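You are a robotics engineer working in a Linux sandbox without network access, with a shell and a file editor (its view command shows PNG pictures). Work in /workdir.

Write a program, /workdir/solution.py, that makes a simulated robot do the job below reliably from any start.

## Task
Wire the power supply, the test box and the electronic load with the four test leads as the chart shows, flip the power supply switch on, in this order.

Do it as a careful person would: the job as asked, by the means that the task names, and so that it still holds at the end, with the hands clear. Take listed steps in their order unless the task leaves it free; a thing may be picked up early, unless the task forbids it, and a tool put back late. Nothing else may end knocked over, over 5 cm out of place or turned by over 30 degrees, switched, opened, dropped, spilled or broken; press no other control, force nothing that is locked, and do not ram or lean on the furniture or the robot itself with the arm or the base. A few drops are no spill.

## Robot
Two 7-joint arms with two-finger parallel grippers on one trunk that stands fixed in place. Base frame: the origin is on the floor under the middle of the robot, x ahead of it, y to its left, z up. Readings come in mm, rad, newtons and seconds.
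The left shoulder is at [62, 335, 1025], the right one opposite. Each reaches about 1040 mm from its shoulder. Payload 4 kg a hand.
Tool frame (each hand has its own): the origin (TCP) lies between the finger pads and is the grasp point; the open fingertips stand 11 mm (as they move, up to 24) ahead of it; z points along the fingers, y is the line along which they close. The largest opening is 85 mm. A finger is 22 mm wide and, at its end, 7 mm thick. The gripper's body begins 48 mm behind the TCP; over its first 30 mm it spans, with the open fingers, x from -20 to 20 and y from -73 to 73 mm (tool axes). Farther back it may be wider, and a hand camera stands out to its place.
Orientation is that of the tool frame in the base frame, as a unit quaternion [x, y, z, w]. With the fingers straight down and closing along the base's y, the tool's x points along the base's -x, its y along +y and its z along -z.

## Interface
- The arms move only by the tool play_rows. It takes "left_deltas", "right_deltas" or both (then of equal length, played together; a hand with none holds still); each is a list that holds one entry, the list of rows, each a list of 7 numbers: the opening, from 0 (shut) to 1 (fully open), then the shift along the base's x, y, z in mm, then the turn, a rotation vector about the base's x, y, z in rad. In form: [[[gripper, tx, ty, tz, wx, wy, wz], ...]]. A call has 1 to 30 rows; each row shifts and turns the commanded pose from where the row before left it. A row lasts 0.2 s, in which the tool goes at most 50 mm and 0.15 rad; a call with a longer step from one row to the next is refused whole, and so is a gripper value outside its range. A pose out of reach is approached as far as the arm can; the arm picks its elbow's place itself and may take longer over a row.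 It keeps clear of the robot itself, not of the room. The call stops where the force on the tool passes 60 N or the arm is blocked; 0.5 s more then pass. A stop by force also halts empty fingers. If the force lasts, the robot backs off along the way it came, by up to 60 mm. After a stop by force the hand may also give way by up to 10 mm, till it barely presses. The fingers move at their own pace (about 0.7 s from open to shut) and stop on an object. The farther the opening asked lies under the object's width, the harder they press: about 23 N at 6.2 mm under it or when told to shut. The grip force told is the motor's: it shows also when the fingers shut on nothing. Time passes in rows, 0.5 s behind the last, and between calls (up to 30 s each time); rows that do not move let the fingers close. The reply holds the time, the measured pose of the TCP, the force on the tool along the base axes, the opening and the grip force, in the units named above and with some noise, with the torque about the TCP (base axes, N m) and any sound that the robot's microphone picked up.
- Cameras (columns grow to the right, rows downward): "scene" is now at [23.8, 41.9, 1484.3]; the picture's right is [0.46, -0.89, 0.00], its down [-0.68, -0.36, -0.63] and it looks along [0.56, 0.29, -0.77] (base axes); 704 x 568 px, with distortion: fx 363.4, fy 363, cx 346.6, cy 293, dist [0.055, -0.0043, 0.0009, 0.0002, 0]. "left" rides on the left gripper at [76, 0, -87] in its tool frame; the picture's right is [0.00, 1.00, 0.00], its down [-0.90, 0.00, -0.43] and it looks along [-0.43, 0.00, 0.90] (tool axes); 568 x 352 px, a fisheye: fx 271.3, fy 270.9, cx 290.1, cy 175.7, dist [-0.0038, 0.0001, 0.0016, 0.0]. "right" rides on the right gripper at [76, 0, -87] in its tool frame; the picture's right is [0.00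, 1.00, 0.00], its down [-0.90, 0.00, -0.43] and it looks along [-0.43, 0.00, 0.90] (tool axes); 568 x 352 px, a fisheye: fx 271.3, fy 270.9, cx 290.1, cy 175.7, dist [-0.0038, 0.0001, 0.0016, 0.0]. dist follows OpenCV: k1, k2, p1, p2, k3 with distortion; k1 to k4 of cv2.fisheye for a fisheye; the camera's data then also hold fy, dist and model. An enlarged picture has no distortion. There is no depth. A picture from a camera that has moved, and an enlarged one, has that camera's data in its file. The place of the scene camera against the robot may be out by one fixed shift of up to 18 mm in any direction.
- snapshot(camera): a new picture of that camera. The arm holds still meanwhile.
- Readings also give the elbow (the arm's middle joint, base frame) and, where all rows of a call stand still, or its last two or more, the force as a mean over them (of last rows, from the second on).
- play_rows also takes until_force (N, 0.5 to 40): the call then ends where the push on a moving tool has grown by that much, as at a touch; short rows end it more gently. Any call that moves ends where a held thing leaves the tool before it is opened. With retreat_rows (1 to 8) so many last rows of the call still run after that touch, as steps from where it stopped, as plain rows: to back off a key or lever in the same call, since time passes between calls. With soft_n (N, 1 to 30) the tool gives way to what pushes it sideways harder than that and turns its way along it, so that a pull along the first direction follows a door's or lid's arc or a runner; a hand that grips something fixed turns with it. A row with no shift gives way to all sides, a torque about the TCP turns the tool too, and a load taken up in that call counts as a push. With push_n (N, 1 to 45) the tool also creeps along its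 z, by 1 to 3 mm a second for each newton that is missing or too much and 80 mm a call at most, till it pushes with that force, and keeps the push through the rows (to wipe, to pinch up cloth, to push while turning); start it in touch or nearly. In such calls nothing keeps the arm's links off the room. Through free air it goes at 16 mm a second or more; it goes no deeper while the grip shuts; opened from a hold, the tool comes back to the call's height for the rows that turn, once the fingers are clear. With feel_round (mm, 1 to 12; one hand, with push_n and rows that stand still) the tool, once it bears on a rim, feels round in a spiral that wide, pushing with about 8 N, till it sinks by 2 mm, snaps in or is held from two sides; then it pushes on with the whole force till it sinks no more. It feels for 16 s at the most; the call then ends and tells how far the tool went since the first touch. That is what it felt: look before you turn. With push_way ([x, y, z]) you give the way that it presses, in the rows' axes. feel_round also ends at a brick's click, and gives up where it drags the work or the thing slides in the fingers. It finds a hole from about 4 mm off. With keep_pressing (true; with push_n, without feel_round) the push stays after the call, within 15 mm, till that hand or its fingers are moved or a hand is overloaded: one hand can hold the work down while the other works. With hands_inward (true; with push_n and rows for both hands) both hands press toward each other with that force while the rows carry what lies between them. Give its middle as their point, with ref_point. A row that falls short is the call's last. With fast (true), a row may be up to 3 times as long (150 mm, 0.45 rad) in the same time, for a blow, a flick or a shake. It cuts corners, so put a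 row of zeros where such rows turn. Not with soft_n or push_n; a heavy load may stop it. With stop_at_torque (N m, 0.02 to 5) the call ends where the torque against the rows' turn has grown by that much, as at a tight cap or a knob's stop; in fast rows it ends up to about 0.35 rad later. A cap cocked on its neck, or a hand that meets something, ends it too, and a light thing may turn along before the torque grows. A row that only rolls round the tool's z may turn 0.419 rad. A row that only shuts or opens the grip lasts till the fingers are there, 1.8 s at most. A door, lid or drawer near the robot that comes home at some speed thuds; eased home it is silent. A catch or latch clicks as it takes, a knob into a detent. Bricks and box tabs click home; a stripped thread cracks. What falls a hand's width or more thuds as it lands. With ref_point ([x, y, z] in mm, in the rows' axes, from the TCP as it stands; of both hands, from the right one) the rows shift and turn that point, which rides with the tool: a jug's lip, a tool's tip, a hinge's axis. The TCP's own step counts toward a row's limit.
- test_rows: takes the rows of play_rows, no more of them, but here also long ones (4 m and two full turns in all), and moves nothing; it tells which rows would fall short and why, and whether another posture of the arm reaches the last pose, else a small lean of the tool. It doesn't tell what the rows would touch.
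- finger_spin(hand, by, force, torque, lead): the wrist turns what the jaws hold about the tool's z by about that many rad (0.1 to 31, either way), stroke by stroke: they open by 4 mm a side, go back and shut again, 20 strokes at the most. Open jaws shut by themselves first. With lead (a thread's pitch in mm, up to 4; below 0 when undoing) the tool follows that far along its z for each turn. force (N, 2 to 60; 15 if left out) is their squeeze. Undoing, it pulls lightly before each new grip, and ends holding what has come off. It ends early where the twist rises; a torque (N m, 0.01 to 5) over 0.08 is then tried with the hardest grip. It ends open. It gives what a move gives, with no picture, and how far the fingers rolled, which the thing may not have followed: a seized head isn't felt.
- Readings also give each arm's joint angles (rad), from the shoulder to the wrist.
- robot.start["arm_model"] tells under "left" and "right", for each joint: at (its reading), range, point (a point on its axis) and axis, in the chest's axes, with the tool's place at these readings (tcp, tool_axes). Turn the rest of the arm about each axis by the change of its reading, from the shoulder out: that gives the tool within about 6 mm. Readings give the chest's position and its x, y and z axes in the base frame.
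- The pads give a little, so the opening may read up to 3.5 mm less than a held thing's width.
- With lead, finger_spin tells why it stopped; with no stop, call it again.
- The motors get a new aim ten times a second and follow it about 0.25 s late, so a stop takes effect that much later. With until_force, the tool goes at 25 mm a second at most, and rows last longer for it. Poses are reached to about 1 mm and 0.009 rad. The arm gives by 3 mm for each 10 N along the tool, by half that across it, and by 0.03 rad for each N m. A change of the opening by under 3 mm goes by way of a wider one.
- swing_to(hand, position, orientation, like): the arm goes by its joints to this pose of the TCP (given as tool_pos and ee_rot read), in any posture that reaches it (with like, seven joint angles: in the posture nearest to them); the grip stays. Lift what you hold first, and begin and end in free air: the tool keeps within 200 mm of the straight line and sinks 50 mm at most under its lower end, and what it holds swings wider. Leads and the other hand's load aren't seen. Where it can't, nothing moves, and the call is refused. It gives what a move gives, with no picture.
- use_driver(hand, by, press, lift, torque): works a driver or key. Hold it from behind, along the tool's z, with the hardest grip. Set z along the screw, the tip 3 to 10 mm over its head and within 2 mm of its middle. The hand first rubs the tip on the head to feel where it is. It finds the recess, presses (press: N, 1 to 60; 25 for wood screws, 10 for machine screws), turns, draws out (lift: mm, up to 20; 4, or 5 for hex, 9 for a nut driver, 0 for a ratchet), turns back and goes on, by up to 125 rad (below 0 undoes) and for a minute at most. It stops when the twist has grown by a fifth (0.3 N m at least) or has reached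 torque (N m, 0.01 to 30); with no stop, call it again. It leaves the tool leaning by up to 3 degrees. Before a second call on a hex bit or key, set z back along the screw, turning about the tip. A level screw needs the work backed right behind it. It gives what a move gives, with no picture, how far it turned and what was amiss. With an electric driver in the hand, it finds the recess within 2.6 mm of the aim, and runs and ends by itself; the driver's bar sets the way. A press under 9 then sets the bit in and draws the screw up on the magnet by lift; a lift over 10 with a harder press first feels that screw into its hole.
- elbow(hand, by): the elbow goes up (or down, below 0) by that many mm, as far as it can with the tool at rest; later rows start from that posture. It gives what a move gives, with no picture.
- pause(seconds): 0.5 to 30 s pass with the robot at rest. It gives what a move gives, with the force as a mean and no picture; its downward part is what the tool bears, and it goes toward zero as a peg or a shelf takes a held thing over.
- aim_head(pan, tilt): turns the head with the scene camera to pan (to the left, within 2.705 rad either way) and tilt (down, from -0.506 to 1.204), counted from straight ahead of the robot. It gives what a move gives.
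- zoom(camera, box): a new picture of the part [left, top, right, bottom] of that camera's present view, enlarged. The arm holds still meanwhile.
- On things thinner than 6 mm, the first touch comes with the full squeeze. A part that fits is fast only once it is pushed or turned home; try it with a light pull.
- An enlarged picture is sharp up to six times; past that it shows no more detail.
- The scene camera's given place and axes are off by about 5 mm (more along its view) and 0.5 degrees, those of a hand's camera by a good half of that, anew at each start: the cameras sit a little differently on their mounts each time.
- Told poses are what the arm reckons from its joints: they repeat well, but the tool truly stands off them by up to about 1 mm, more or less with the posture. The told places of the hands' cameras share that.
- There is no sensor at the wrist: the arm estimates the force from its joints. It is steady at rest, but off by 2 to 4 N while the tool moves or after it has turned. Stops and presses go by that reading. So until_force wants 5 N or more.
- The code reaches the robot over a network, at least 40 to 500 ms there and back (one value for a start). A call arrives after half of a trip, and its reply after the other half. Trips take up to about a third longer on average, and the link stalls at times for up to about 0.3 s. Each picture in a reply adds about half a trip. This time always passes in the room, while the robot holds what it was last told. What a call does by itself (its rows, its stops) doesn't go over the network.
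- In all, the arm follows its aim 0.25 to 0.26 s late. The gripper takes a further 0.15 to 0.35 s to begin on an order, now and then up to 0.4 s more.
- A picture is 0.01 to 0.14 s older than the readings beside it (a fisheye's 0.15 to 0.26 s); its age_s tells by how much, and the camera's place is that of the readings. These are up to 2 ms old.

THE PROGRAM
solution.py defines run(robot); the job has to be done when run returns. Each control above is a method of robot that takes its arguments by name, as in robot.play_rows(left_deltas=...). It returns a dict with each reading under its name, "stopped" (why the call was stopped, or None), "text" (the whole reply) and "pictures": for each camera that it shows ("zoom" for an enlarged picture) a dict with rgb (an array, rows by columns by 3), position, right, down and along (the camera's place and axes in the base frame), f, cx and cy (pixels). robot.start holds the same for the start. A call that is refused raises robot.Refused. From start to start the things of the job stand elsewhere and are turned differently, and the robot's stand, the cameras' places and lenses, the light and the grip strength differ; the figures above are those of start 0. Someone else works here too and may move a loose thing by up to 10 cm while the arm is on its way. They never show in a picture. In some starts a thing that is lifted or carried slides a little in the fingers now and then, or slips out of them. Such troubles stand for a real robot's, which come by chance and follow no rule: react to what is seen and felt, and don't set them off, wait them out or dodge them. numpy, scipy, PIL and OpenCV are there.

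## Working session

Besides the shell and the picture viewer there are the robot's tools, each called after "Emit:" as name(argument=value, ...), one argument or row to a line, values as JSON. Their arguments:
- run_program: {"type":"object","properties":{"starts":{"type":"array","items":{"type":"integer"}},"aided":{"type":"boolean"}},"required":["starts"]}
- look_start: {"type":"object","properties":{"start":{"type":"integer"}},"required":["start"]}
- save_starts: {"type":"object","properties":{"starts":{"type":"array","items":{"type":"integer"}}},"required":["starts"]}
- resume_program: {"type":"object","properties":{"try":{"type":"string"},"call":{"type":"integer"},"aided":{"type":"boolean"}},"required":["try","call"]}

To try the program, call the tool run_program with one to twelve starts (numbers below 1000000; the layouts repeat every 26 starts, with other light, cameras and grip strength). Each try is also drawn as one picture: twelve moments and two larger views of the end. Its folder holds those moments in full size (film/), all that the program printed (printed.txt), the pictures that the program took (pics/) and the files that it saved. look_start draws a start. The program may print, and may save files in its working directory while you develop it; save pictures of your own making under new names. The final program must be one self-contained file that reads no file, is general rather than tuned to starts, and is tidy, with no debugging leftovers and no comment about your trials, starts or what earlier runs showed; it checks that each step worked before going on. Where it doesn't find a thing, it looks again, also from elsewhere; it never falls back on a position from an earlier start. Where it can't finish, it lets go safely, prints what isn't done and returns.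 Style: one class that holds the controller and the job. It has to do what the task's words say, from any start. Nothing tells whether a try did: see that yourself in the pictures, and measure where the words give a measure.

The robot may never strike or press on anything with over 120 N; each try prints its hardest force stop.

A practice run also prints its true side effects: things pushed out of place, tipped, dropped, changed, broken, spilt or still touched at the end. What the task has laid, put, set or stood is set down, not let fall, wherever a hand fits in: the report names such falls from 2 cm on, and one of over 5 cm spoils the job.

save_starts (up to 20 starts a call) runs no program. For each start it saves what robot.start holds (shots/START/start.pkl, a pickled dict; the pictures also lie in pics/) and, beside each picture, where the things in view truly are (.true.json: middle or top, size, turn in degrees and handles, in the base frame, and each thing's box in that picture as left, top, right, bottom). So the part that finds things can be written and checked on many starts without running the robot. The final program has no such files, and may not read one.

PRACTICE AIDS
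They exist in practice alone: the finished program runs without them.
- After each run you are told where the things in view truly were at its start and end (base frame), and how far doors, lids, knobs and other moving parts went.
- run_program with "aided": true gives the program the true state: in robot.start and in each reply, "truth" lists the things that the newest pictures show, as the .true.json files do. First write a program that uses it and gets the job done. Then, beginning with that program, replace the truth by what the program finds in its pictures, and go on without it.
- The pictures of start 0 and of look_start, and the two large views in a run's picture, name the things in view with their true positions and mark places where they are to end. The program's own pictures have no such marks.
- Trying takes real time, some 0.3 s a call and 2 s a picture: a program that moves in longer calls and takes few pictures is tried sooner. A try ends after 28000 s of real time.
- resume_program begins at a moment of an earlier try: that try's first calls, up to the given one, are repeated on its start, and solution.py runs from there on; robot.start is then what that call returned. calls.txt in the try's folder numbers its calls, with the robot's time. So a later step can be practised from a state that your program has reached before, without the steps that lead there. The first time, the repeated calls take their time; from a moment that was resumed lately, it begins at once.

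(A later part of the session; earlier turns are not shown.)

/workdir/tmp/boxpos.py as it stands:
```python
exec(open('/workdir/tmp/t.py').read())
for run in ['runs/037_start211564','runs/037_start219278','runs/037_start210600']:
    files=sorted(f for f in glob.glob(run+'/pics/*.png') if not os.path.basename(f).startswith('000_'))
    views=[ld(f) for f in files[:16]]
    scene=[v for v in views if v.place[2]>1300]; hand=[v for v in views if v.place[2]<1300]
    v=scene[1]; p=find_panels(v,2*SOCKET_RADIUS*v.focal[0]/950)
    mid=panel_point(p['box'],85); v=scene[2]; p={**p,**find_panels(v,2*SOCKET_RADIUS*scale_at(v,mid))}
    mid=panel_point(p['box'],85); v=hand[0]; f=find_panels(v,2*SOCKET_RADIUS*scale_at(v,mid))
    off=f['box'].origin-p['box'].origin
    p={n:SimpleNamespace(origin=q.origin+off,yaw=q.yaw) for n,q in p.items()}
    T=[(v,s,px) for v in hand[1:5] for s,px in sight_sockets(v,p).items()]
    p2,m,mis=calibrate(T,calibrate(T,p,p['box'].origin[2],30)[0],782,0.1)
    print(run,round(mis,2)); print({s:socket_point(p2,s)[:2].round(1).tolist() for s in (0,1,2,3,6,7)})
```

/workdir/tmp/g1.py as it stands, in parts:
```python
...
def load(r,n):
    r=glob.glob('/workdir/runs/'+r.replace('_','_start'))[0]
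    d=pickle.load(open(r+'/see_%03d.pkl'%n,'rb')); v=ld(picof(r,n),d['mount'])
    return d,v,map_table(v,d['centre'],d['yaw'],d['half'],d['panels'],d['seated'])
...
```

Emit:
run_program(
  starts=[314601,315669,316737,317804,318875,319943,321011,322078,323146,324215,325282,326350],
  aided=false,
)

```text
start 314601: the program ran to its end; ended at 473 s after 345 calls; force stops 0; side effects: none; picture: runs/039_start314601/film.png
truly, at the start (base frame, mm): black test lead middle [472.0, 241.0, 743.0]; black plug middle [576.0, 216.0, 746.0], turned -121.0 degrees; black plug middle [549.0, 159.0, 746.0], turned -121.0 degrees; red test lead middle [432.0, 64.0, 743.0]; red plug middle [540.0, 94.0, 746.0], turned -90.0 degrees; red plug middle [532.0, 32.0, 746.0], turned -90.0 degrees; blue test lead middle [352.0, -49.0, 742.0]; blue plug middle [454.0, -17.0, 746.0], turned -90.0 degrees; blue plug middle [459.0, -79.0, 746.0], turned -90.0 degrees; yellow test lead middle [388.0, -159.0, 743.0]; yellow plug middle [495.0, -190.0, 746.0], turned -122.0 degrees; yellow plug middle [458.0, -239.0, 746.0], turned -122.0 degrees; power supply switch middle [644.0, 227.0, 782.0], turned to -12.0 degrees (shut -12.0, open 12.0); new tip middle [485.0, 355.0, 783.0], turned -90.0 degrees; burnt tip middle [565.0, 355.0, 783.0], turned -90.0 degrees; tip stand middle [525.0, 355.0, 751.0], turned 0.0 degrees
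truly, at the end (base frame, mm): black test lead middle [527.0, 106.0, 765.0]; black plug middle [631.0, 153.0, 782.0], turned -93.0 degrees; black plug middle [619.0, 26.0, 782.0], turned -90.0 degrees; red test lead middle [528.0, 121.0, 763.0]; red plug middle [633.0, 193.0, 782.0], turned -93.0 degrees; red plug middle [619.0, 60.0, 782.0], turned -90.0 degrees; blue test lead middle [527.0, -162.0, 763.0]; blue plug middle [619.0, -110.0, 782.0], turned -90.0 degrees; blue plug middle [635.0, -203.0, 782.0], turned -91.0 degrees; yellow test lead middle [532.0, -166.0, 764.0]; yellow plug middle [619.0, -76.0, 782.0], turned -90.0 degrees; yellow plug middle [635.0, -243.0, 782.0], turned -90.0 degrees; power supply switch middle [644.0, 226.0, 782.0], turned to 12.0 degrees (shut -12.0, open 12.0); new tip middle [485.0, 355.0, 783.0], turned -90.0 degrees; sleeve nut middle [440.0, 450.0, 747.0], turned -90.0 degrees; tip sleeve middle [440.0, 520.0, 760.0], turned -90.0 degrees
truly, parts that move: power supply switch turns from -12 (shut) to 12 (open) degrees: -12 at the start, -12 to 12 on the way, 12 at the end

start 315669: the program ran to its end; ended at 616 s after 429 calls; force stops 0; side effects: none; picture: runs/039_start315669/film.png
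truly, at the start (base frame, mm): black test lead middle [443.0, 320.0, 743.0]; black plug middle [549.0, 307.0, 746.0], turned -114.0 degrees; black plug middle [529.0, 248.0, 746.0], turned -114.0 degrees; red test lead middle [473.0, 199.0, 743.0]; red plug middle [586.0, 201.0, 746.0], turned -104.0 degrees; red plug middle [563.0, 143.0, 746.0], turned -104.0 degrees; blue test lead middle [447.0, 25.0, 743.0]; blue plug middle [552.0, 40.0, 746.0], turned -99.0 degrees; blue plug middle [546.0, -22.0, 746.0], turned -99.0 degrees; yellow test lead middle [440.0, -124.0, 743.0]; yellow plug middle [549.0, -99.0, 746.0], turned -93.0 degrees; yellow plug middle [540.0, -160.0, 746.0], turned -93.0 degrees; power supply switch middle [640.0, 317.0, 782.0], turned to -12.0 degrees (shut -12.0, open 12.0); new tip middle [485.0, 455.0, 783.0], turned -90.0 degrees; burnt tip middle [565.0, 455.0, 783.0], turned -90.0 degrees; tip stand middle [525.0, 455.0, 751.0], turned 0.0 degrees
truly, at the end (base frame, mm): black test lead middle [530.0, 196.0, 762.0]; black plug middle [637.0, 242.0, 782.0], turned -86.0 degrees; black plug middle [619.0, 126.0, 782.0], turned -90.0 degrees; red test lead middle [529.0, 208.0, 763.0]; red plug middle [634.0, 282.0, 782.0], turned -86.0 degrees; red plug middle [619.0, 160.0, 782.0], turned -90.0 degrees; blue test lead middle [521.0, -56.0, 762.0]; blue plug middle [619.0, -10.0, 782.0], turned -90.0 degrees; blue plug middle [625.0, -105.0, 782.0], turned -89.0 degrees; yellow test lead middle [527.0, -65.0, 766.0]; yellow plug middle [619.0, 24.0, 782.0], turned -90.0 degrees; yellow plug middle [625.0, -145.0, 782.0], turned -90.0 degrees; power supply switch middle [640.0, 316.0, 782.0], turned to 12.0 degrees (shut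 -12.0, open 12.0); new tip middle [485.0, 455.0, 783.0], turned -90.0 degrees; screw terminal middle [490.0, -475.0, 757.0], turned 90.0 degrees; burnt tip middle [565.0, 455.0, 783.0], turned -90.0 degrees
truly, parts that move: power supply switch turns from -12 (shut) to 12 (open) degrees: -12 at the start, -12 to 12 on the way, 12 at the end

start 316737: the program ran to its end; ended at 641 s after 358 calls; force stops 0; side effects: none; picture: runs/039_start316737/film.png
truly, at the start (base frame, mm): black test lead middle [499.0, 170.0, 743.0]; black plug middle [605.0, 170.0, 746.0], turned -107.0 degrees; black plug middle [593.0, 109.0, 746.0], turned -107.0 degrees; red test lead middle [477.0, 14.0, 743.0]; red plug middle [586.0, 44.0, 746.0], turned -90.0 degrees; red plug middle [578.0, -18.0, 746.0], turned -90.0 degrees; blue test lead middle [461.0, -119.0, 743.0]; blue plug middle [553.0, -64.0, 746.0], turned -76.0 degrees; blue plug middle [572.0, -123.0, 746.0], turned -76.0 degrees; yellow test lead middle [497.0, -260.0, 743.0]; yellow plug middle [600.0, -216.0, 746.0], turned -83.0 degrees; yellow plug middle [602.0, -278.0, 746.0], turned -83.0 degrees; power supply switch middle [694.0, 229.0, 782.0], turned to -12.0 degrees (shut -12.0, open 12.0); electronic load middle [767.0, -226.0, 792.0], turned -91.0 degrees; test box middle [755.0, -25.0, 801.0], turned -90.0 degrees; new tip middle [535.0, 355.0, 783.0], turned -90.0 degrees
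truly, at the end (base frame, mm): black test lead middle [579.0, 107.0, 763.0]; black plug middle [683.0, 155.0, 782.0], turned -91.0 degrees; black plug middle [669.0, 26.0, 782.0], turned -90.0 degrees; red test lead middle [578.0, 123.0, 764.0]; red plug middle [684.0, 195.0, 782.0], turned -91.0 degrees; red plug middle [669.0, 60.0, 782.0], turned -90.0 degrees; blue test lead middle [577.0, -158.0, 763.0]; blue plug middle [669.0, -110.0, 782.0], turned -90.0 degrees; blue plug middle [686.0, -198.0, 782.0], turned -91.0 degrees; yellow test lead middle [582.0, -161.0, 762.0]; yellow plug middle [669.0, -76.0, 782.0], turned -90.0 degrees; yellow plug middle [685.0, -238.0, 782.0], turned -91.0 degrees; power supply switch middle [694.0, 228.0, 782.0], turned to 12.0 degrees (shut -12.0, open 12.0); new tip middle [535.0, 355.0, 783.0], turned -90.0 degrees; sleeve nut middle [490.0, 450.0, 747.0], turned -90.0 degrees; tip sleeve middle [490.0, 520.0, 760.0], turned -90.0 degrees
truly, parts that move: power supply switch turns from -12 (shut) to 12 (open) degrees: -12 at the start, -12 to 12 on the way, 12 at the end

start 317804: the program ran to its end; ended at 452 s after 339 calls; force stops 0; side effects: none; picture: runs/039_start317804/film.png
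truly, at the start (base frame, mm): black test lead middle [448.0, 118.0, 743.0]; black plug middle [544.0, 163.0, 746.0], turned -82.0 degrees; black plug middle [559.0, 102.0, 746.0], turned -82.0 degrees; red test lead middle [446.0, 31.0, 743.0]; red plug middle [558.0, 28.0, 746.0], turned -107.0 degrees; red plug middle [532.0, -29.0, 746.0], turned -107.0 degrees; blue test lead middle [474.0, -108.0, 743.0]; blue plug middle [581.0, -104.0, 746.0], turned -105.0 degrees; blue plug middle [569.0, -165.0, 746.0], turned -105.0 degrees; yellow test lead middle [434.0, -257.0, 743.0]; yellow plug middle [533.0, -206.0, 746.0], turned -79.0 degrees; yellow plug middle [539.0, -268.0, 746.0], turned -79.0 degrees; power supply switch middle [628.0, 171.0, 782.0], turned to -12.0 degrees (shut -12.0, open 12.0); new tip middle [485.0, 305.0, 783.0], turned -90.0 degrees; burnt tip middle [565.0, 305.0, 783.0], turned -90.0 degrees; tip stand middle [525.0, 305.0, 751.0], turned 0.0 degrees
truly, at the end (base frame, mm): black test lead middle [520.0, 46.0, 764.0]; black plug middle [619.0, 96.0, 782.0], turned -90.0 degrees; black plug middle [618.0, -27.0, 782.0], turned -90.0 degrees; red test lead middle [521.0, 61.0, 763.0]; red plug middle [619.0, 136.0, 782.0], turned -90.0 degrees; red plug middle [618.0, 7.0, 782.0], turned -90.0 degrees; blue test lead middle [517.0, -205.0, 763.0]; blue plug middle [618.0, -163.0, 782.0], turned -90.0 degrees; blue plug middle [619.0, -246.0, 782.0], turned -90.0 degrees; yellow test lead middle [522.0, -210.0, 764.0]; yellow plug middle [618.0, -129.0, 782.0], turned -90.0 degrees; yellow plug middle [619.0, -286.0, 782.0], turned -90.0 degrees; power supply switch middle [628.0, 170.0, 782.0], turned to 11.9 degrees (shut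 -12.0, open 12.0); tip sleeve middle [440.0, 470.0, 760.0], turned -90.0 degrees; sleeve nut middle [440.0, 400.0, 747.0], turned -90.0 degrees; new tip middle [485.0, 305.0, 783.0], turned -90.0 degrees
truly, parts that move: power supply switch turns from -12 (shut) to 12 (open) degrees: -12 at the start, -12 to 11.9 on the way, 11.9 at the end

start 318875: the program ran to its end; ended at 565 s after 345 calls; force stops 0; side effects: none; picture: runs/039_start318875/film.png
truly, at the start (base frame, mm): black test lead middle [463.0, 214.0, 743.0]; black plug middle [565.0, 243.0, 746.0], turned -91.0 degrees; black plug middle [570.0, 181.0, 746.0], turned -91.0 degrees; red test lead middle [459.0, 49.0, 743.0]; red plug middle [571.0, 54.0, 746.0], turned -103.0 degrees; red plug middle [549.0, -4.0, 746.0], turned -103.0 degrees; blue test lead middle [366.0, -65.0, 742.0]; blue plug middle [468.0, -33.0, 746.0], turned -90.0 degrees; blue plug middle [472.0, -95.0, 746.0], turned -90.0 degrees; yellow test lead middle [432.0, -301.0, 743.0]; yellow plug middle [503.0, -214.0, 746.0], turned -55.0 degrees; yellow plug middle [533.0, -268.0, 746.0], turned -55.0 degrees; power supply switch middle [628.0, 221.0, 782.0], turned to -12.0 degrees (shut -12.0, open 12.0); new tip middle [485.0, 355.0, 783.0], turned -90.0 degrees; burnt tip middle [565.0, 355.0, 783.0], turned -90.0 degrees; tip stand middle [525.0, 355.0, 751.0], turned 0.0 degrees
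truly, at the end (base frame, mm): black test lead middle [521.0, 100.0, 763.0]; black plug middle [619.0, 146.0, 782.0], turned -90.0 degrees; black plug middle [619.0, 26.0, 782.0], turned -90.0 degrees; red test lead middle [521.0, 113.0, 763.0]; red plug middle [619.0, 186.0, 782.0], turned -90.0 degrees; red plug middle [619.0, 60.0, 782.0], turned -90.0 degrees; blue test lead middle [525.0, -161.0, 763.0]; blue plug middle [619.0, -110.0, 782.0], turned -90.0 degrees; blue plug middle [632.0, -202.0, 782.0], turned -89.0 degrees; yellow test lead middle [531.0, -165.0, 762.0]; yellow plug middle [619.0, -76.0, 782.0], turned -90.0 degrees; yellow plug middle [633.0, -242.0, 782.0], turned -89.0 degrees; power supply switch middle [628.0, 220.0, 782.0], turned to 12.0 degrees (shut -12.0, open 12.0); new tip middle [485.0, 355.0, 783.0], turned -90.0 degrees; sleeve nut middle [440.0, 450.0, 747.0], turned -90.0 degrees; tip sleeve middle [440.0, 520.0, 760.0], turned -90.0 degrees
truly, parts that move: power supply switch turns from -12 (shut) to 12 (open) degrees: -12 at the start, -12 to 12 on the way, 12 at the end

start 319943: the program ran to its end; ended at 545 s after 342 calls; force stops 0; side effects: none; picture: runs/039_start319943/film.png
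truly, at the start (base frame, mm): black test lead middle [495.0, 231.0, 743.0]; black plug middle [593.0, 273.0, 746.0], turned -84.0 degrees; black plug middle [605.0, 212.0, 746.0], turned -84.0 degrees; red test lead middle [519.0, 124.0, 743.0]; red plug middle [625.0, 161.0, 746.0], turned -86.0 degrees; red plug middle [621.0, 99.0, 746.0], turned -86.0 degrees; blue test lead middle [506.0, -51.0, 743.0]; blue plug middle [582.0, 25.0, 746.0], turned -62.0 degrees; blue plug middle [614.0, -29.0, 746.0], turned -62.0 degrees; yellow test lead middle [434.0, -95.0, 744.0]; yellow plug middle [542.0, -119.0, 747.0], turned -113.0 degrees; yellow plug middle [511.0, -169.0, 746.0], turned -121.0 degrees; power supply switch middle [692.0, 278.0, 782.0], turned to -12.0 degrees (shut -12.0, open 12.0); new tip middle [535.0, 405.0, 783.0], turned -90.0 degrees; burnt tip middle [615.0, 405.0, 783.0], turned -90.0 degrees; tip stand middle [575.0, 405.0, 751.0], turned 0.0 degrees
truly, at the end (base frame, mm): black test lead middle [576.0, 156.0, 765.0]; black plug middle [678.0, 204.0, 782.0], turned -94.0 degrees; black plug middle [669.0, 76.0, 782.0], turned -90.0 degrees; red test lead middle [578.0, 172.0, 763.0]; red plug middle [681.0, 244.0, 782.0], turned -94.0 degrees; red plug middle [669.0, 110.0, 782.0], turned -90.0 degrees; blue test lead middle [577.0, -107.0, 763.0]; blue plug middle [669.0, -60.0, 782.0], turned -90.0 degrees; blue plug middle [687.0, -146.0, 782.0], turned -93.0 degrees; yellow test lead middle [581.0, -111.0, 764.0]; yellow plug middle [669.0, -26.0, 782.0], turned -90.0 degrees; yellow plug middle [684.0, -186.0, 782.0], turned -93.0 degrees; power supply switch middle [692.0, 277.0, 782.0], turned to 12.0 degrees (shut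 -12.0, open 12.0); new tip middle [535.0, 405.0, 783.0], turned -90.0 degrees; sleeve nut middle [490.0, 500.0, 747.0], turned -90.0 degrees; tip sleeve middle [490.0, 570.0, 760.0], turned -90.0 degrees
truly, parts that move: power supply switch turns from -12 (shut) to 12 (open) degrees: -12 at the start, -12 to 12 on the way, 12 at the end

start 321011: the program ran to its end; ended at 571 s after 344 calls; force stops 0; side effects: none; picture: runs/039_start321011/film.png
truly, at the start (base frame, mm): black test lead middle [471.0, 156.0, 743.0]; black plug middle [576.0, 169.0, 746.0], turned -100.0 degrees; black plug middle [571.0, 107.0, 746.0], turned -100.0 degrees; red test lead middle [451.0, 58.0, 743.0]; red plug middle [563.0, 44.0, 746.0], turned -113.0 degrees; red plug middle [531.0, -10.0, 746.0], turned -113.0 degrees; blue test lead middle [402.0, -158.0, 743.0]; blue plug middle [486.0, -91.0, 746.0], turned -69.0 degrees; blue plug middle [512.0, -148.0, 746.0], turned -69.0 degrees; yellow test lead middle [463.0, -253.0, 743.0]; yellow plug middle [562.0, -200.0, 746.0], turned -78.0 degrees; yellow plug middle [569.0, -262.0, 746.0], turned -78.0 degrees; power supply switch middle [628.0, 170.0, 782.0], turned to -12.0 degrees (shut -12.0, open 12.0); new tip middle [485.0, 305.0, 783.0], turned -90.0 degrees; burnt tip middle [565.0, 305.0, 783.0], turned -90.0 degrees; tip stand middle [525.0, 305.0, 751.0], turned 0.0 degrees
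truly, at the end (base frame, mm): black test lead middle [523.0, 41.0, 762.0]; black plug middle [619.0, 96.0, 782.0], turned -90.0 degrees; black plug middle [625.0, -27.0, 782.0], turned -89.0 degrees; red test lead middle [525.0, 58.0, 762.0]; red plug middle [619.0, 136.0, 782.0], turned -90.0 degrees; red plug middle [624.0, 7.0, 782.0], turned -88.0 degrees; blue test lead middle [523.0, -202.0, 763.0]; blue plug middle [628.0, -163.0, 782.0], turned -88.0 degrees; blue plug middle [619.0, -246.0, 782.0], turned -90.0 degrees; yellow test lead middle [527.0, -209.0, 764.0]; yellow plug middle [628.0, -129.0, 782.0], turned -88.0 degrees; yellow plug middle [619.0, -286.0, 782.0], turned -90.0 degrees; power supply switch middle [628.0, 170.0, 782.0], turned to 12.0 degrees (shut -12.0, open 12.0); tip sleeve middle [440.0, 470.0, 760.0], turned -90.0 degrees; sleeve nut middle [440.0, 400.0, 747.0], turned -90.0 degrees; new tip middle [485.0, 305.0, 783.0], turned -90.0 degrees
truly, parts that move: power supply switch turns from -12 (shut) to 12 (open) degrees: -12 at the start, -12 to 12 on the way, 12 at the end

start 322078: the program ran to its end; ended at 539 s after 342 calls; force stops 0; side effects: none; picture: runs/039_start322078/film.png
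truly, at the start (base frame, mm): black test lead middle [463.0, 211.0, 743.0]; black plug middle [568.0, 220.0, 746.0], turned -102.0 degrees; black plug middle [561.0, 158.0, 746.0], turned -102.0 degrees; red test lead middle [442.0, 102.0, 743.0]; red plug middle [554.0, 102.0, 746.0], turned -106.0 degrees; red plug middle [530.0, 44.0, 746.0], turned -106.0 degrees; blue test lead middle [450.0, -73.0, 743.0]; blue plug middle [547.0, -30.0, 746.0], turned -83.0 degrees; blue plug middle [559.0, -91.0, 746.0], turned -83.0 degrees; yellow test lead middle [432.0, -220.0, 743.0]; yellow plug middle [529.0, -164.0, 746.0], turned -76.0 degrees; yellow plug middle [539.0, -225.0, 746.0], turned -76.0 degrees; power supply switch middle [628.0, 270.0, 782.0], turned to -12.0 degrees (shut -12.0, open 12.0); new tip middle [485.0, 405.0, 783.0], turned -90.0 degrees; burnt tip middle [565.0, 405.0, 783.0], turned -90.0 degrees; tip stand middle [525.0, 405.0, 751.0], turned 0.0 degrees
truly, at the end (base frame, mm): black test lead middle [521.0, 148.0, 763.0]; black plug middle [619.0, 196.0, 782.0], turned -90.0 degrees; black plug middle [619.0, 76.0, 782.0], turned -90.0 degrees; red test lead middle [520.0, 163.0, 765.0]; red plug middle [619.0, 236.0, 782.0], turned -90.0 degrees; red plug middle [619.0, 110.0, 782.0], turned -90.0 degrees; blue test lead middle [526.0, -110.0, 762.0]; blue plug middle [619.0, -60.0, 782.0], turned -90.0 degrees; blue plug middle [634.0, -155.0, 782.0], turned -89.0 degrees; yellow test lead middle [531.0, -117.0, 766.0]; yellow plug middle [619.0, -26.0, 782.0], turned -90.0 degrees; yellow plug middle [635.0, -195.0, 782.0], turned -89.0 degrees; power supply switch middle [628.0, 270.0, 782.0], turned to 12.0 degrees (shut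 -12.0, open 12.0); new tip middle [485.0, 405.0, 783.0], turned -90.0 degrees; sleeve nut middle [440.0, 500.0, 747.0], turned -90.0 degrees; screw terminal middle [490.0, -525.0, 757.0], turned 90.0 degrees
truly, parts that move: power supply switch turns from -12 (shut) to 12 (open) degrees: -12 at the start, -12 to 12 on the way, 12 at the end

start 323146: the program ran to its end; ended at 658 s after 362 calls; force stops 0; side effects: none; picture: runs/039_start323146/film.png
truly, at the start (base frame, mm): black test lead middle [460.0, 187.0, 743.0]; black plug middle [550.0, 244.0, 746.0], turned -75.0 degrees; black plug middle [572.0, 186.0, 746.0], turned -75.0 degrees; red test lead middle [458.0, 95.0, 743.0]; red plug middle [568.0, 119.0, 746.0], turned -93.0 degrees; red plug middle [557.0, 57.0, 746.0], turned -93.0 degrees; blue test lead middle [442.0, 18.0, 743.0]; blue plug middle [548.0, 11.0, 746.0], turned -111.0 degrees; blue plug middle [530.0, -48.0, 746.0], turned -111.0 degrees; yellow test lead middle [391.0, -130.0, 743.0]; yellow plug middle [501.0, -149.0, 746.0], turned -116.0 degrees; yellow plug middle [469.0, -203.0, 746.0], turned -116.0 degrees; power supply switch middle [627.0, 273.0, 782.0], turned to -12.0 degrees (shut -12.0, open 12.0); new tip middle [485.0, 405.0, 783.0], turned -90.0 degrees; burnt tip middle [565.0, 405.0, 783.0], turned -90.0 degrees; tip stand middle [525.0, 405.0, 751.0], turned 0.0 degrees
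truly, at the end (base frame, mm): black test lead middle [524.0, 149.0, 763.0]; black plug middle [626.0, 198.0, 782.0], turned -84.0 degrees; black plug middle [619.0, 76.0, 782.0], turned -90.0 degrees; red test lead middle [522.0, 162.0, 764.0]; red plug middle [622.0, 238.0, 782.0], turned -83.0 degrees; red plug middle [619.0, 110.0, 782.0], turned -90.0 degrees; blue test lead middle [518.0, -103.0, 764.0]; blue plug middle [619.0, -60.0, 782.0], turned -90.0 degrees; blue plug middle [619.0, -146.0, 782.0], turned -90.0 degrees; yellow test lead middle [523.0, -106.0, 762.0]; yellow plug middle [619.0, -26.0, 782.0], turned -90.0 degrees; yellow plug middle [619.0, -186.0, 782.0], turned -90.0 degrees; power supply switch middle [627.0, 272.0, 782.0], turned to 12.0 degrees (shut -12.0, open 12.0); new tip middle [485.0, 405.0, 783.0], turned -90.0 degrees; sleeve nut middle [440.0, 500.0, 747.0], turned -90.0 degrees; screw terminal middle [490.0, -525.0, 757.0], turned 90.0 degrees
truly, parts that move: power supply switch turns from -12 (shut) to 12 (open) degrees: -12 at the start, -12 to 12 on the way, 12 at the end

start 324215: the program ran to its end; ended at 473 s after 351 calls; force stops 0; side effects: none; picture: runs/039_start324215/film.png
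truly, at the start (base frame, mm): black test lead middle [504.0, 203.0, 743.0]; black plug middle [607.0, 228.0, 746.0], turned -93.0 degrees; black plug middle [610.0, 166.0, 746.0], turned -93.0 degrees; red test lead middle [507.0, 19.0, 743.0]; red plug middle [603.0, 77.0, 746.0], turned -74.0 degrees; red plug middle [612.0, 15.0, 746.0], turned -74.0 degrees; blue test lead middle [420.0, -91.0, 742.0]; blue plug middle [511.0, -35.0, 746.0], turned -76.0 degrees; blue plug middle [530.0, -94.0, 746.0], turned -76.0 degrees; yellow test lead middle [497.0, -199.0, 743.0]; yellow plug middle [605.0, -170.0, 746.0], turned -91.0 degrees; yellow plug middle [598.0, -232.0, 746.0], turned -91.0 degrees; power supply switch middle [694.0, 221.0, 782.0], turned to -12.0 degrees (shut -12.0, open 12.0); new tip middle [535.0, 355.0, 783.0], turned -90.0 degrees; burnt tip middle [615.0, 355.0, 783.0], turned -90.0 degrees; tip stand middle [575.0, 355.0, 751.0], turned 0.0 degrees
truly, at the end (base frame, mm): black test lead middle [583.0, 102.0, 766.0]; black plug middle [694.0, 146.0, 782.0], turned -84.0 degrees; black plug middle [669.0, 26.0, 782.0], turned -90.0 degrees; red test lead middle [581.0, 114.0, 763.0]; red plug middle [689.0, 186.0, 782.0], turned -83.0 degrees; red plug middle [669.0, 60.0, 782.0], turned -90.0 degrees; blue test lead middle [568.0, -153.0, 763.0]; blue plug middle [669.0, -110.0, 782.0], turned -90.0 degrees; blue plug middle [669.0, -196.0, 782.0], turned -90.0 degrees; yellow test lead middle [573.0, -158.0, 764.0]; yellow plug middle [669.0, -76.0, 782.0], turned -90.0 degrees; yellow plug middle [669.0, -236.0, 782.0], turned -90.0 degrees; power supply switch middle [694.0, 221.0, 782.0], turned to 12.0 degrees (shut -12.0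, open 12.0); new tip middle [535.0, 355.0, 783.0], turned -90.0 degrees; sleeve nut middle [490.0, 450.0, 747.0], turned -90.0 degrees; tip sleeve middle [490.0, 520.0, 760.0], turned -90.0 degrees
truly, parts that move: power supply switch turns from -12 (shut) to 12 (open) degrees: -12 at the start, -12 to 12 on the way, 12 at the end

start 325282: the program ran to its end; ended at 548 s after 346 calls; force stops 0; side effects: none; picture: runs/039_start325282/film.png
truly, at the start (base frame, mm): black test lead middle [537.0, 209.0, 743.0]; black plug middle [641.0, 186.0, 746.0], turned -120.0 degrees; black plug middle [616.0, 129.0, 746.0], turned -120.0 degrees; red test lead middle [516.0, 8.0, 749.0]; red plug middle [619.0, 45.0, 746.0], turned -84.0 degrees; red plug middle [618.0, -18.0, 746.0], turned -84.0 degrees; blue test lead middle [434.0, -3.0, 743.0]; blue plug middle [538.0, -26.0, 746.0], turned -120.0 degrees; blue plug middle [510.0, -82.0, 746.0], turned -120.0 degrees; yellow test lead middle [474.0, -194.0, 743.0]; yellow plug middle [574.0, -142.0, 746.0], turned -79.0 degrees; yellow plug middle [580.0, -204.0, 746.0], turned -79.0 degrees; power supply switch middle [698.0, 219.0, 782.0], turned to -12.0 degrees (shut -12.0, open 12.0); new tip middle [535.0, 355.0, 783.0], turned -90.0 degrees; burnt tip middle [615.0, 355.0, 783.0], turned -90.0 degrees; tip stand middle [575.0, 355.0, 751.0], turned 0.0 degrees
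truly, at the end (base frame, mm): black test lead middle [595.0, 85.0, 764.0]; black plug middle [694.0, 144.0, 782.0], turned -86.0 degrees; black plug middle [695.0, 22.0, 782.0], turned -88.0 degrees; red test lead middle [595.0, 101.0, 768.0]; red plug middle [691.0, 184.0, 782.0], turned -86.0 degrees; red plug middle [693.0, 56.0, 782.0], turned -87.0 degrees; blue test lead middle [585.0, -144.0, 762.0]; blue plug middle [700.0, -114.0, 782.0], turned -88.0 degrees; blue plug middle [669.0, -196.0, 782.0], turned -90.0 degrees; yellow test lead middle [588.0, -155.0, 764.0]; yellow plug middle [699.0, -80.0, 782.0], turned -87.0 degrees; yellow plug middle [669.0, -236.0, 782.0], turned -90.0 degrees; power supply switch middle [698.0, 218.0, 782.0], turned to 12.0 degrees (shut -12.0, open 12.0); sleeve nut middle [490.0, 450.0, 747.0], turned -90.0 degrees; tip sleeve middle [490.0, 520.0, 760.0], turned -90.0 degrees; new tip middle [535.0, 355.0, 783.0], turned -90.0 degrees
truly, parts that move: power supply switch turns from -12 (shut) to 12 (open) degrees: -12 at the start, -12 to 12 on the way, 12 at the end

start 326350: the program ran to its end; ended at 559 s after 350 calls; force stops 0; side effects: none; picture: runs/039_start326350/film.png
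truly, at the start (base frame, mm): black test lead middle [471.0, 140.0, 743.0]; black plug middle [576.0, 126.0, 746.0], turned -115.0 degrees; black plug middle [556.0, 67.0, 746.0], turned -115.0 degrees; red test lead middle [462.0, 19.0, 743.0]; red plug middle [574.0, 5.0, 746.0], turned -113.0 degrees; red plug middle [542.0, -49.0, 746.0], turned -113.0 degrees; blue test lead middle [434.0, -172.0, 743.0]; blue plug middle [521.0, -109.0, 746.0], turned -71.0 degrees; blue plug middle [545.0, -167.0, 746.0], turned -71.0 degrees; yellow test lead middle [484.0, -285.0, 743.0]; yellow plug middle [571.0, -215.0, 746.0], turned -67.0 degrees; yellow plug middle [590.0, -275.0, 746.0], turned -67.0 degrees; power supply switch middle [640.0, 176.0, 782.0], turned to -12.0 degrees (shut -12.0, open 12.0); new tip middle [485.0, 305.0, 783.0], turned -90.0 degrees; electronic load middle [718.0, -271.0, 792.0], turned -88.0 degrees; test box middle [705.0, -75.0, 801.0], turned -90.0 degrees
truly, at the end (base frame, mm): black test lead middle [526.0, 55.0, 763.0]; black plug middle [627.0, 103.0, 782.0], turned -93.0 degrees; black plug middle [619.0, -24.0, 782.0], turned -90.0 degrees; red test lead middle [526.0, 71.0, 764.0]; red plug middle [629.0, 143.0, 782.0], turned -93.0 degrees; red plug middle [619.0, 10.0, 782.0], turned -90.0 degrees; blue test lead middle [527.0, -211.0, 763.0]; blue plug middle [619.0, -160.0, 782.0], turned -90.0 degrees; blue plug middle [636.0, -248.0, 782.0], turned -88.0 degrees; yellow test lead middle [533.0, -215.0, 765.0]; yellow plug middle [619.0, -126.0, 782.0], turned -90.0 degrees; yellow plug middle [637.0, -288.0, 782.0], turned -88.0 degrees; power supply switch middle [640.0, 176.0, 782.0], turned to 12.0 degrees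 (shut -12.0, open 12.0); tip sleeve middle [440.0, 470.0, 760.0], turned -90.0 degrees; sleeve nut middle [440.0, 400.0, 747.0], turned -90.0 degrees; new tip middle [485.0, 305.0, 783.0], turned -90.0 degrees
truly, parts that move: power supply switch turns from -12 (shut) to 12 (open) degrees: -12 at the start, -12 to 12 on the way, 12 at the end
```

```bash
cd /workdir && cp solution.py tmp/final_v11.py && for d in runs/038_* runs/039_*; do s=$(cat $d/printed.txt); [ -n "$s" ] && echo "$d: $s"; cmp -s $d/solution.py solution.py || echo "differs $d"; done; sed -i "s#for run in \[.*\]:#for run in ['runs/039_start321011','runs/039_start325282','runs/039_start317804']:#" tmp/boxpos.py && python tmp/boxpos.py; python - <<'E'
import cv2, numpy as np, glob, os, json
ims=[]
for r in sorted(glob.glob('runs/039_*')):
    fs=[f for f in sorted(glob.glob(r+'/pics/*_zoom.png')) if json.load(open(f[:-4]+'.json'))['position'][2]>1300]
    im=cv2.resize(cv2.imread(fs[-1]),(330,300),interpolation=cv2.INTER_AREA); cv2.putText(im,r[-6:],(4,16),0,0.55,(0,0,255),2); ims.append(im)
cv2.imwrite('tmp/a.png',np.vstack([np.hstack(ims[i:i+4]) for i in (0,4,8)]))
E
```

```text
runs/039_start321011 0.13
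{0: [629.8, 137.1], 1: [629.9, 97.1], 2: [635.0, 8.6], 3: [636.0, -25.4], 6: [639.1, -127.4], 7: [640.1, -161.4]}
runs/039_start325282 0.21
{0: [700.4, 184.8], 1: [703.5, 144.9], 2: [703.1, 56.6], 3: [704.6, 22.7], 6: [709.2, -79.2], 7: [710.7, -113.2]}
runs/039_start317804 0.25
{0: [627.1, 137.9], 1: [627.2, 97.9], 2: [626.2, 9.0], 3: [626.4, -25.0], 6: [627.1, -127.0], 7: [627.3, -161.0]}
```

View /workdir/tmp/a.png

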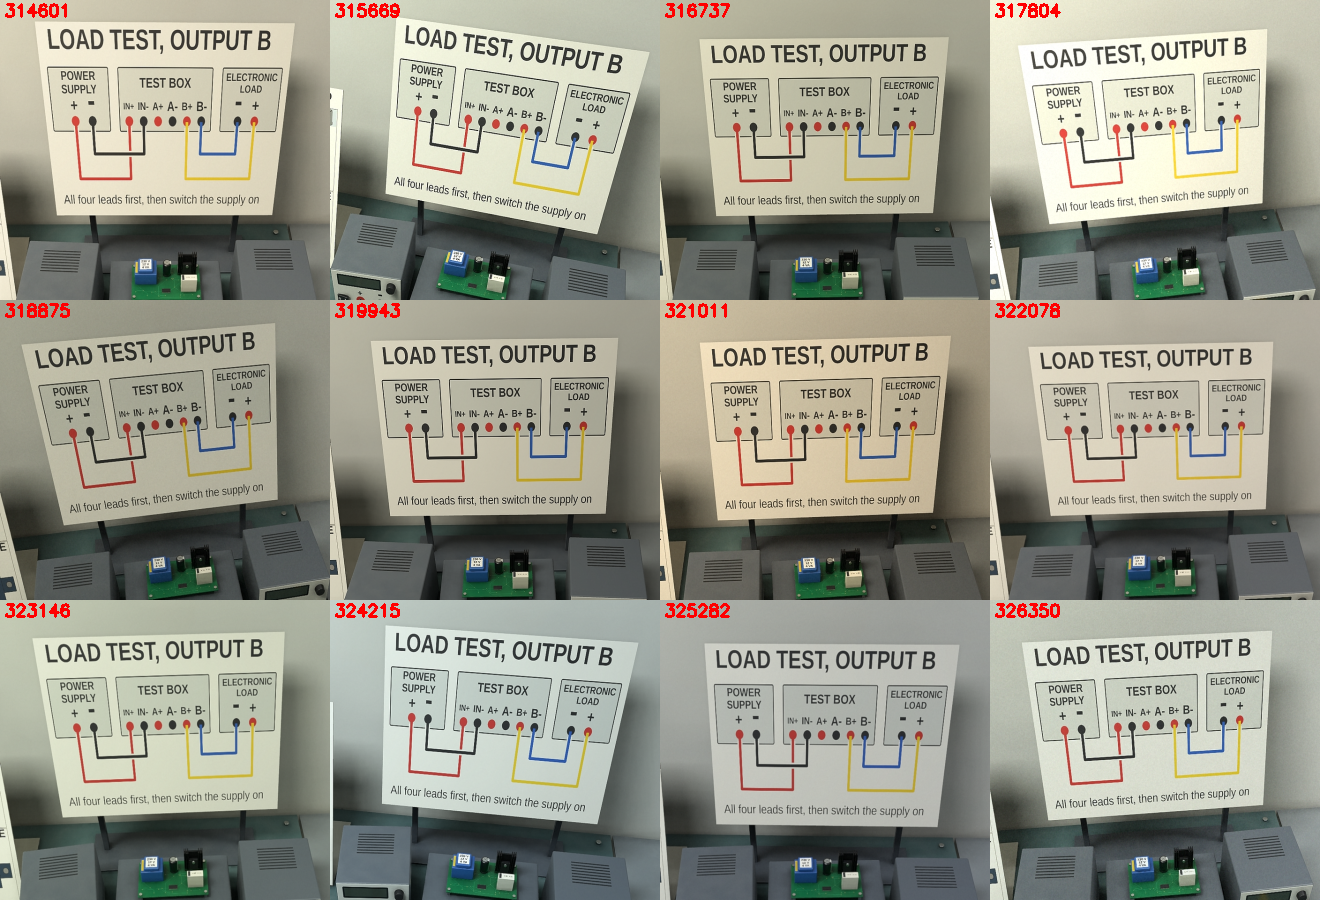

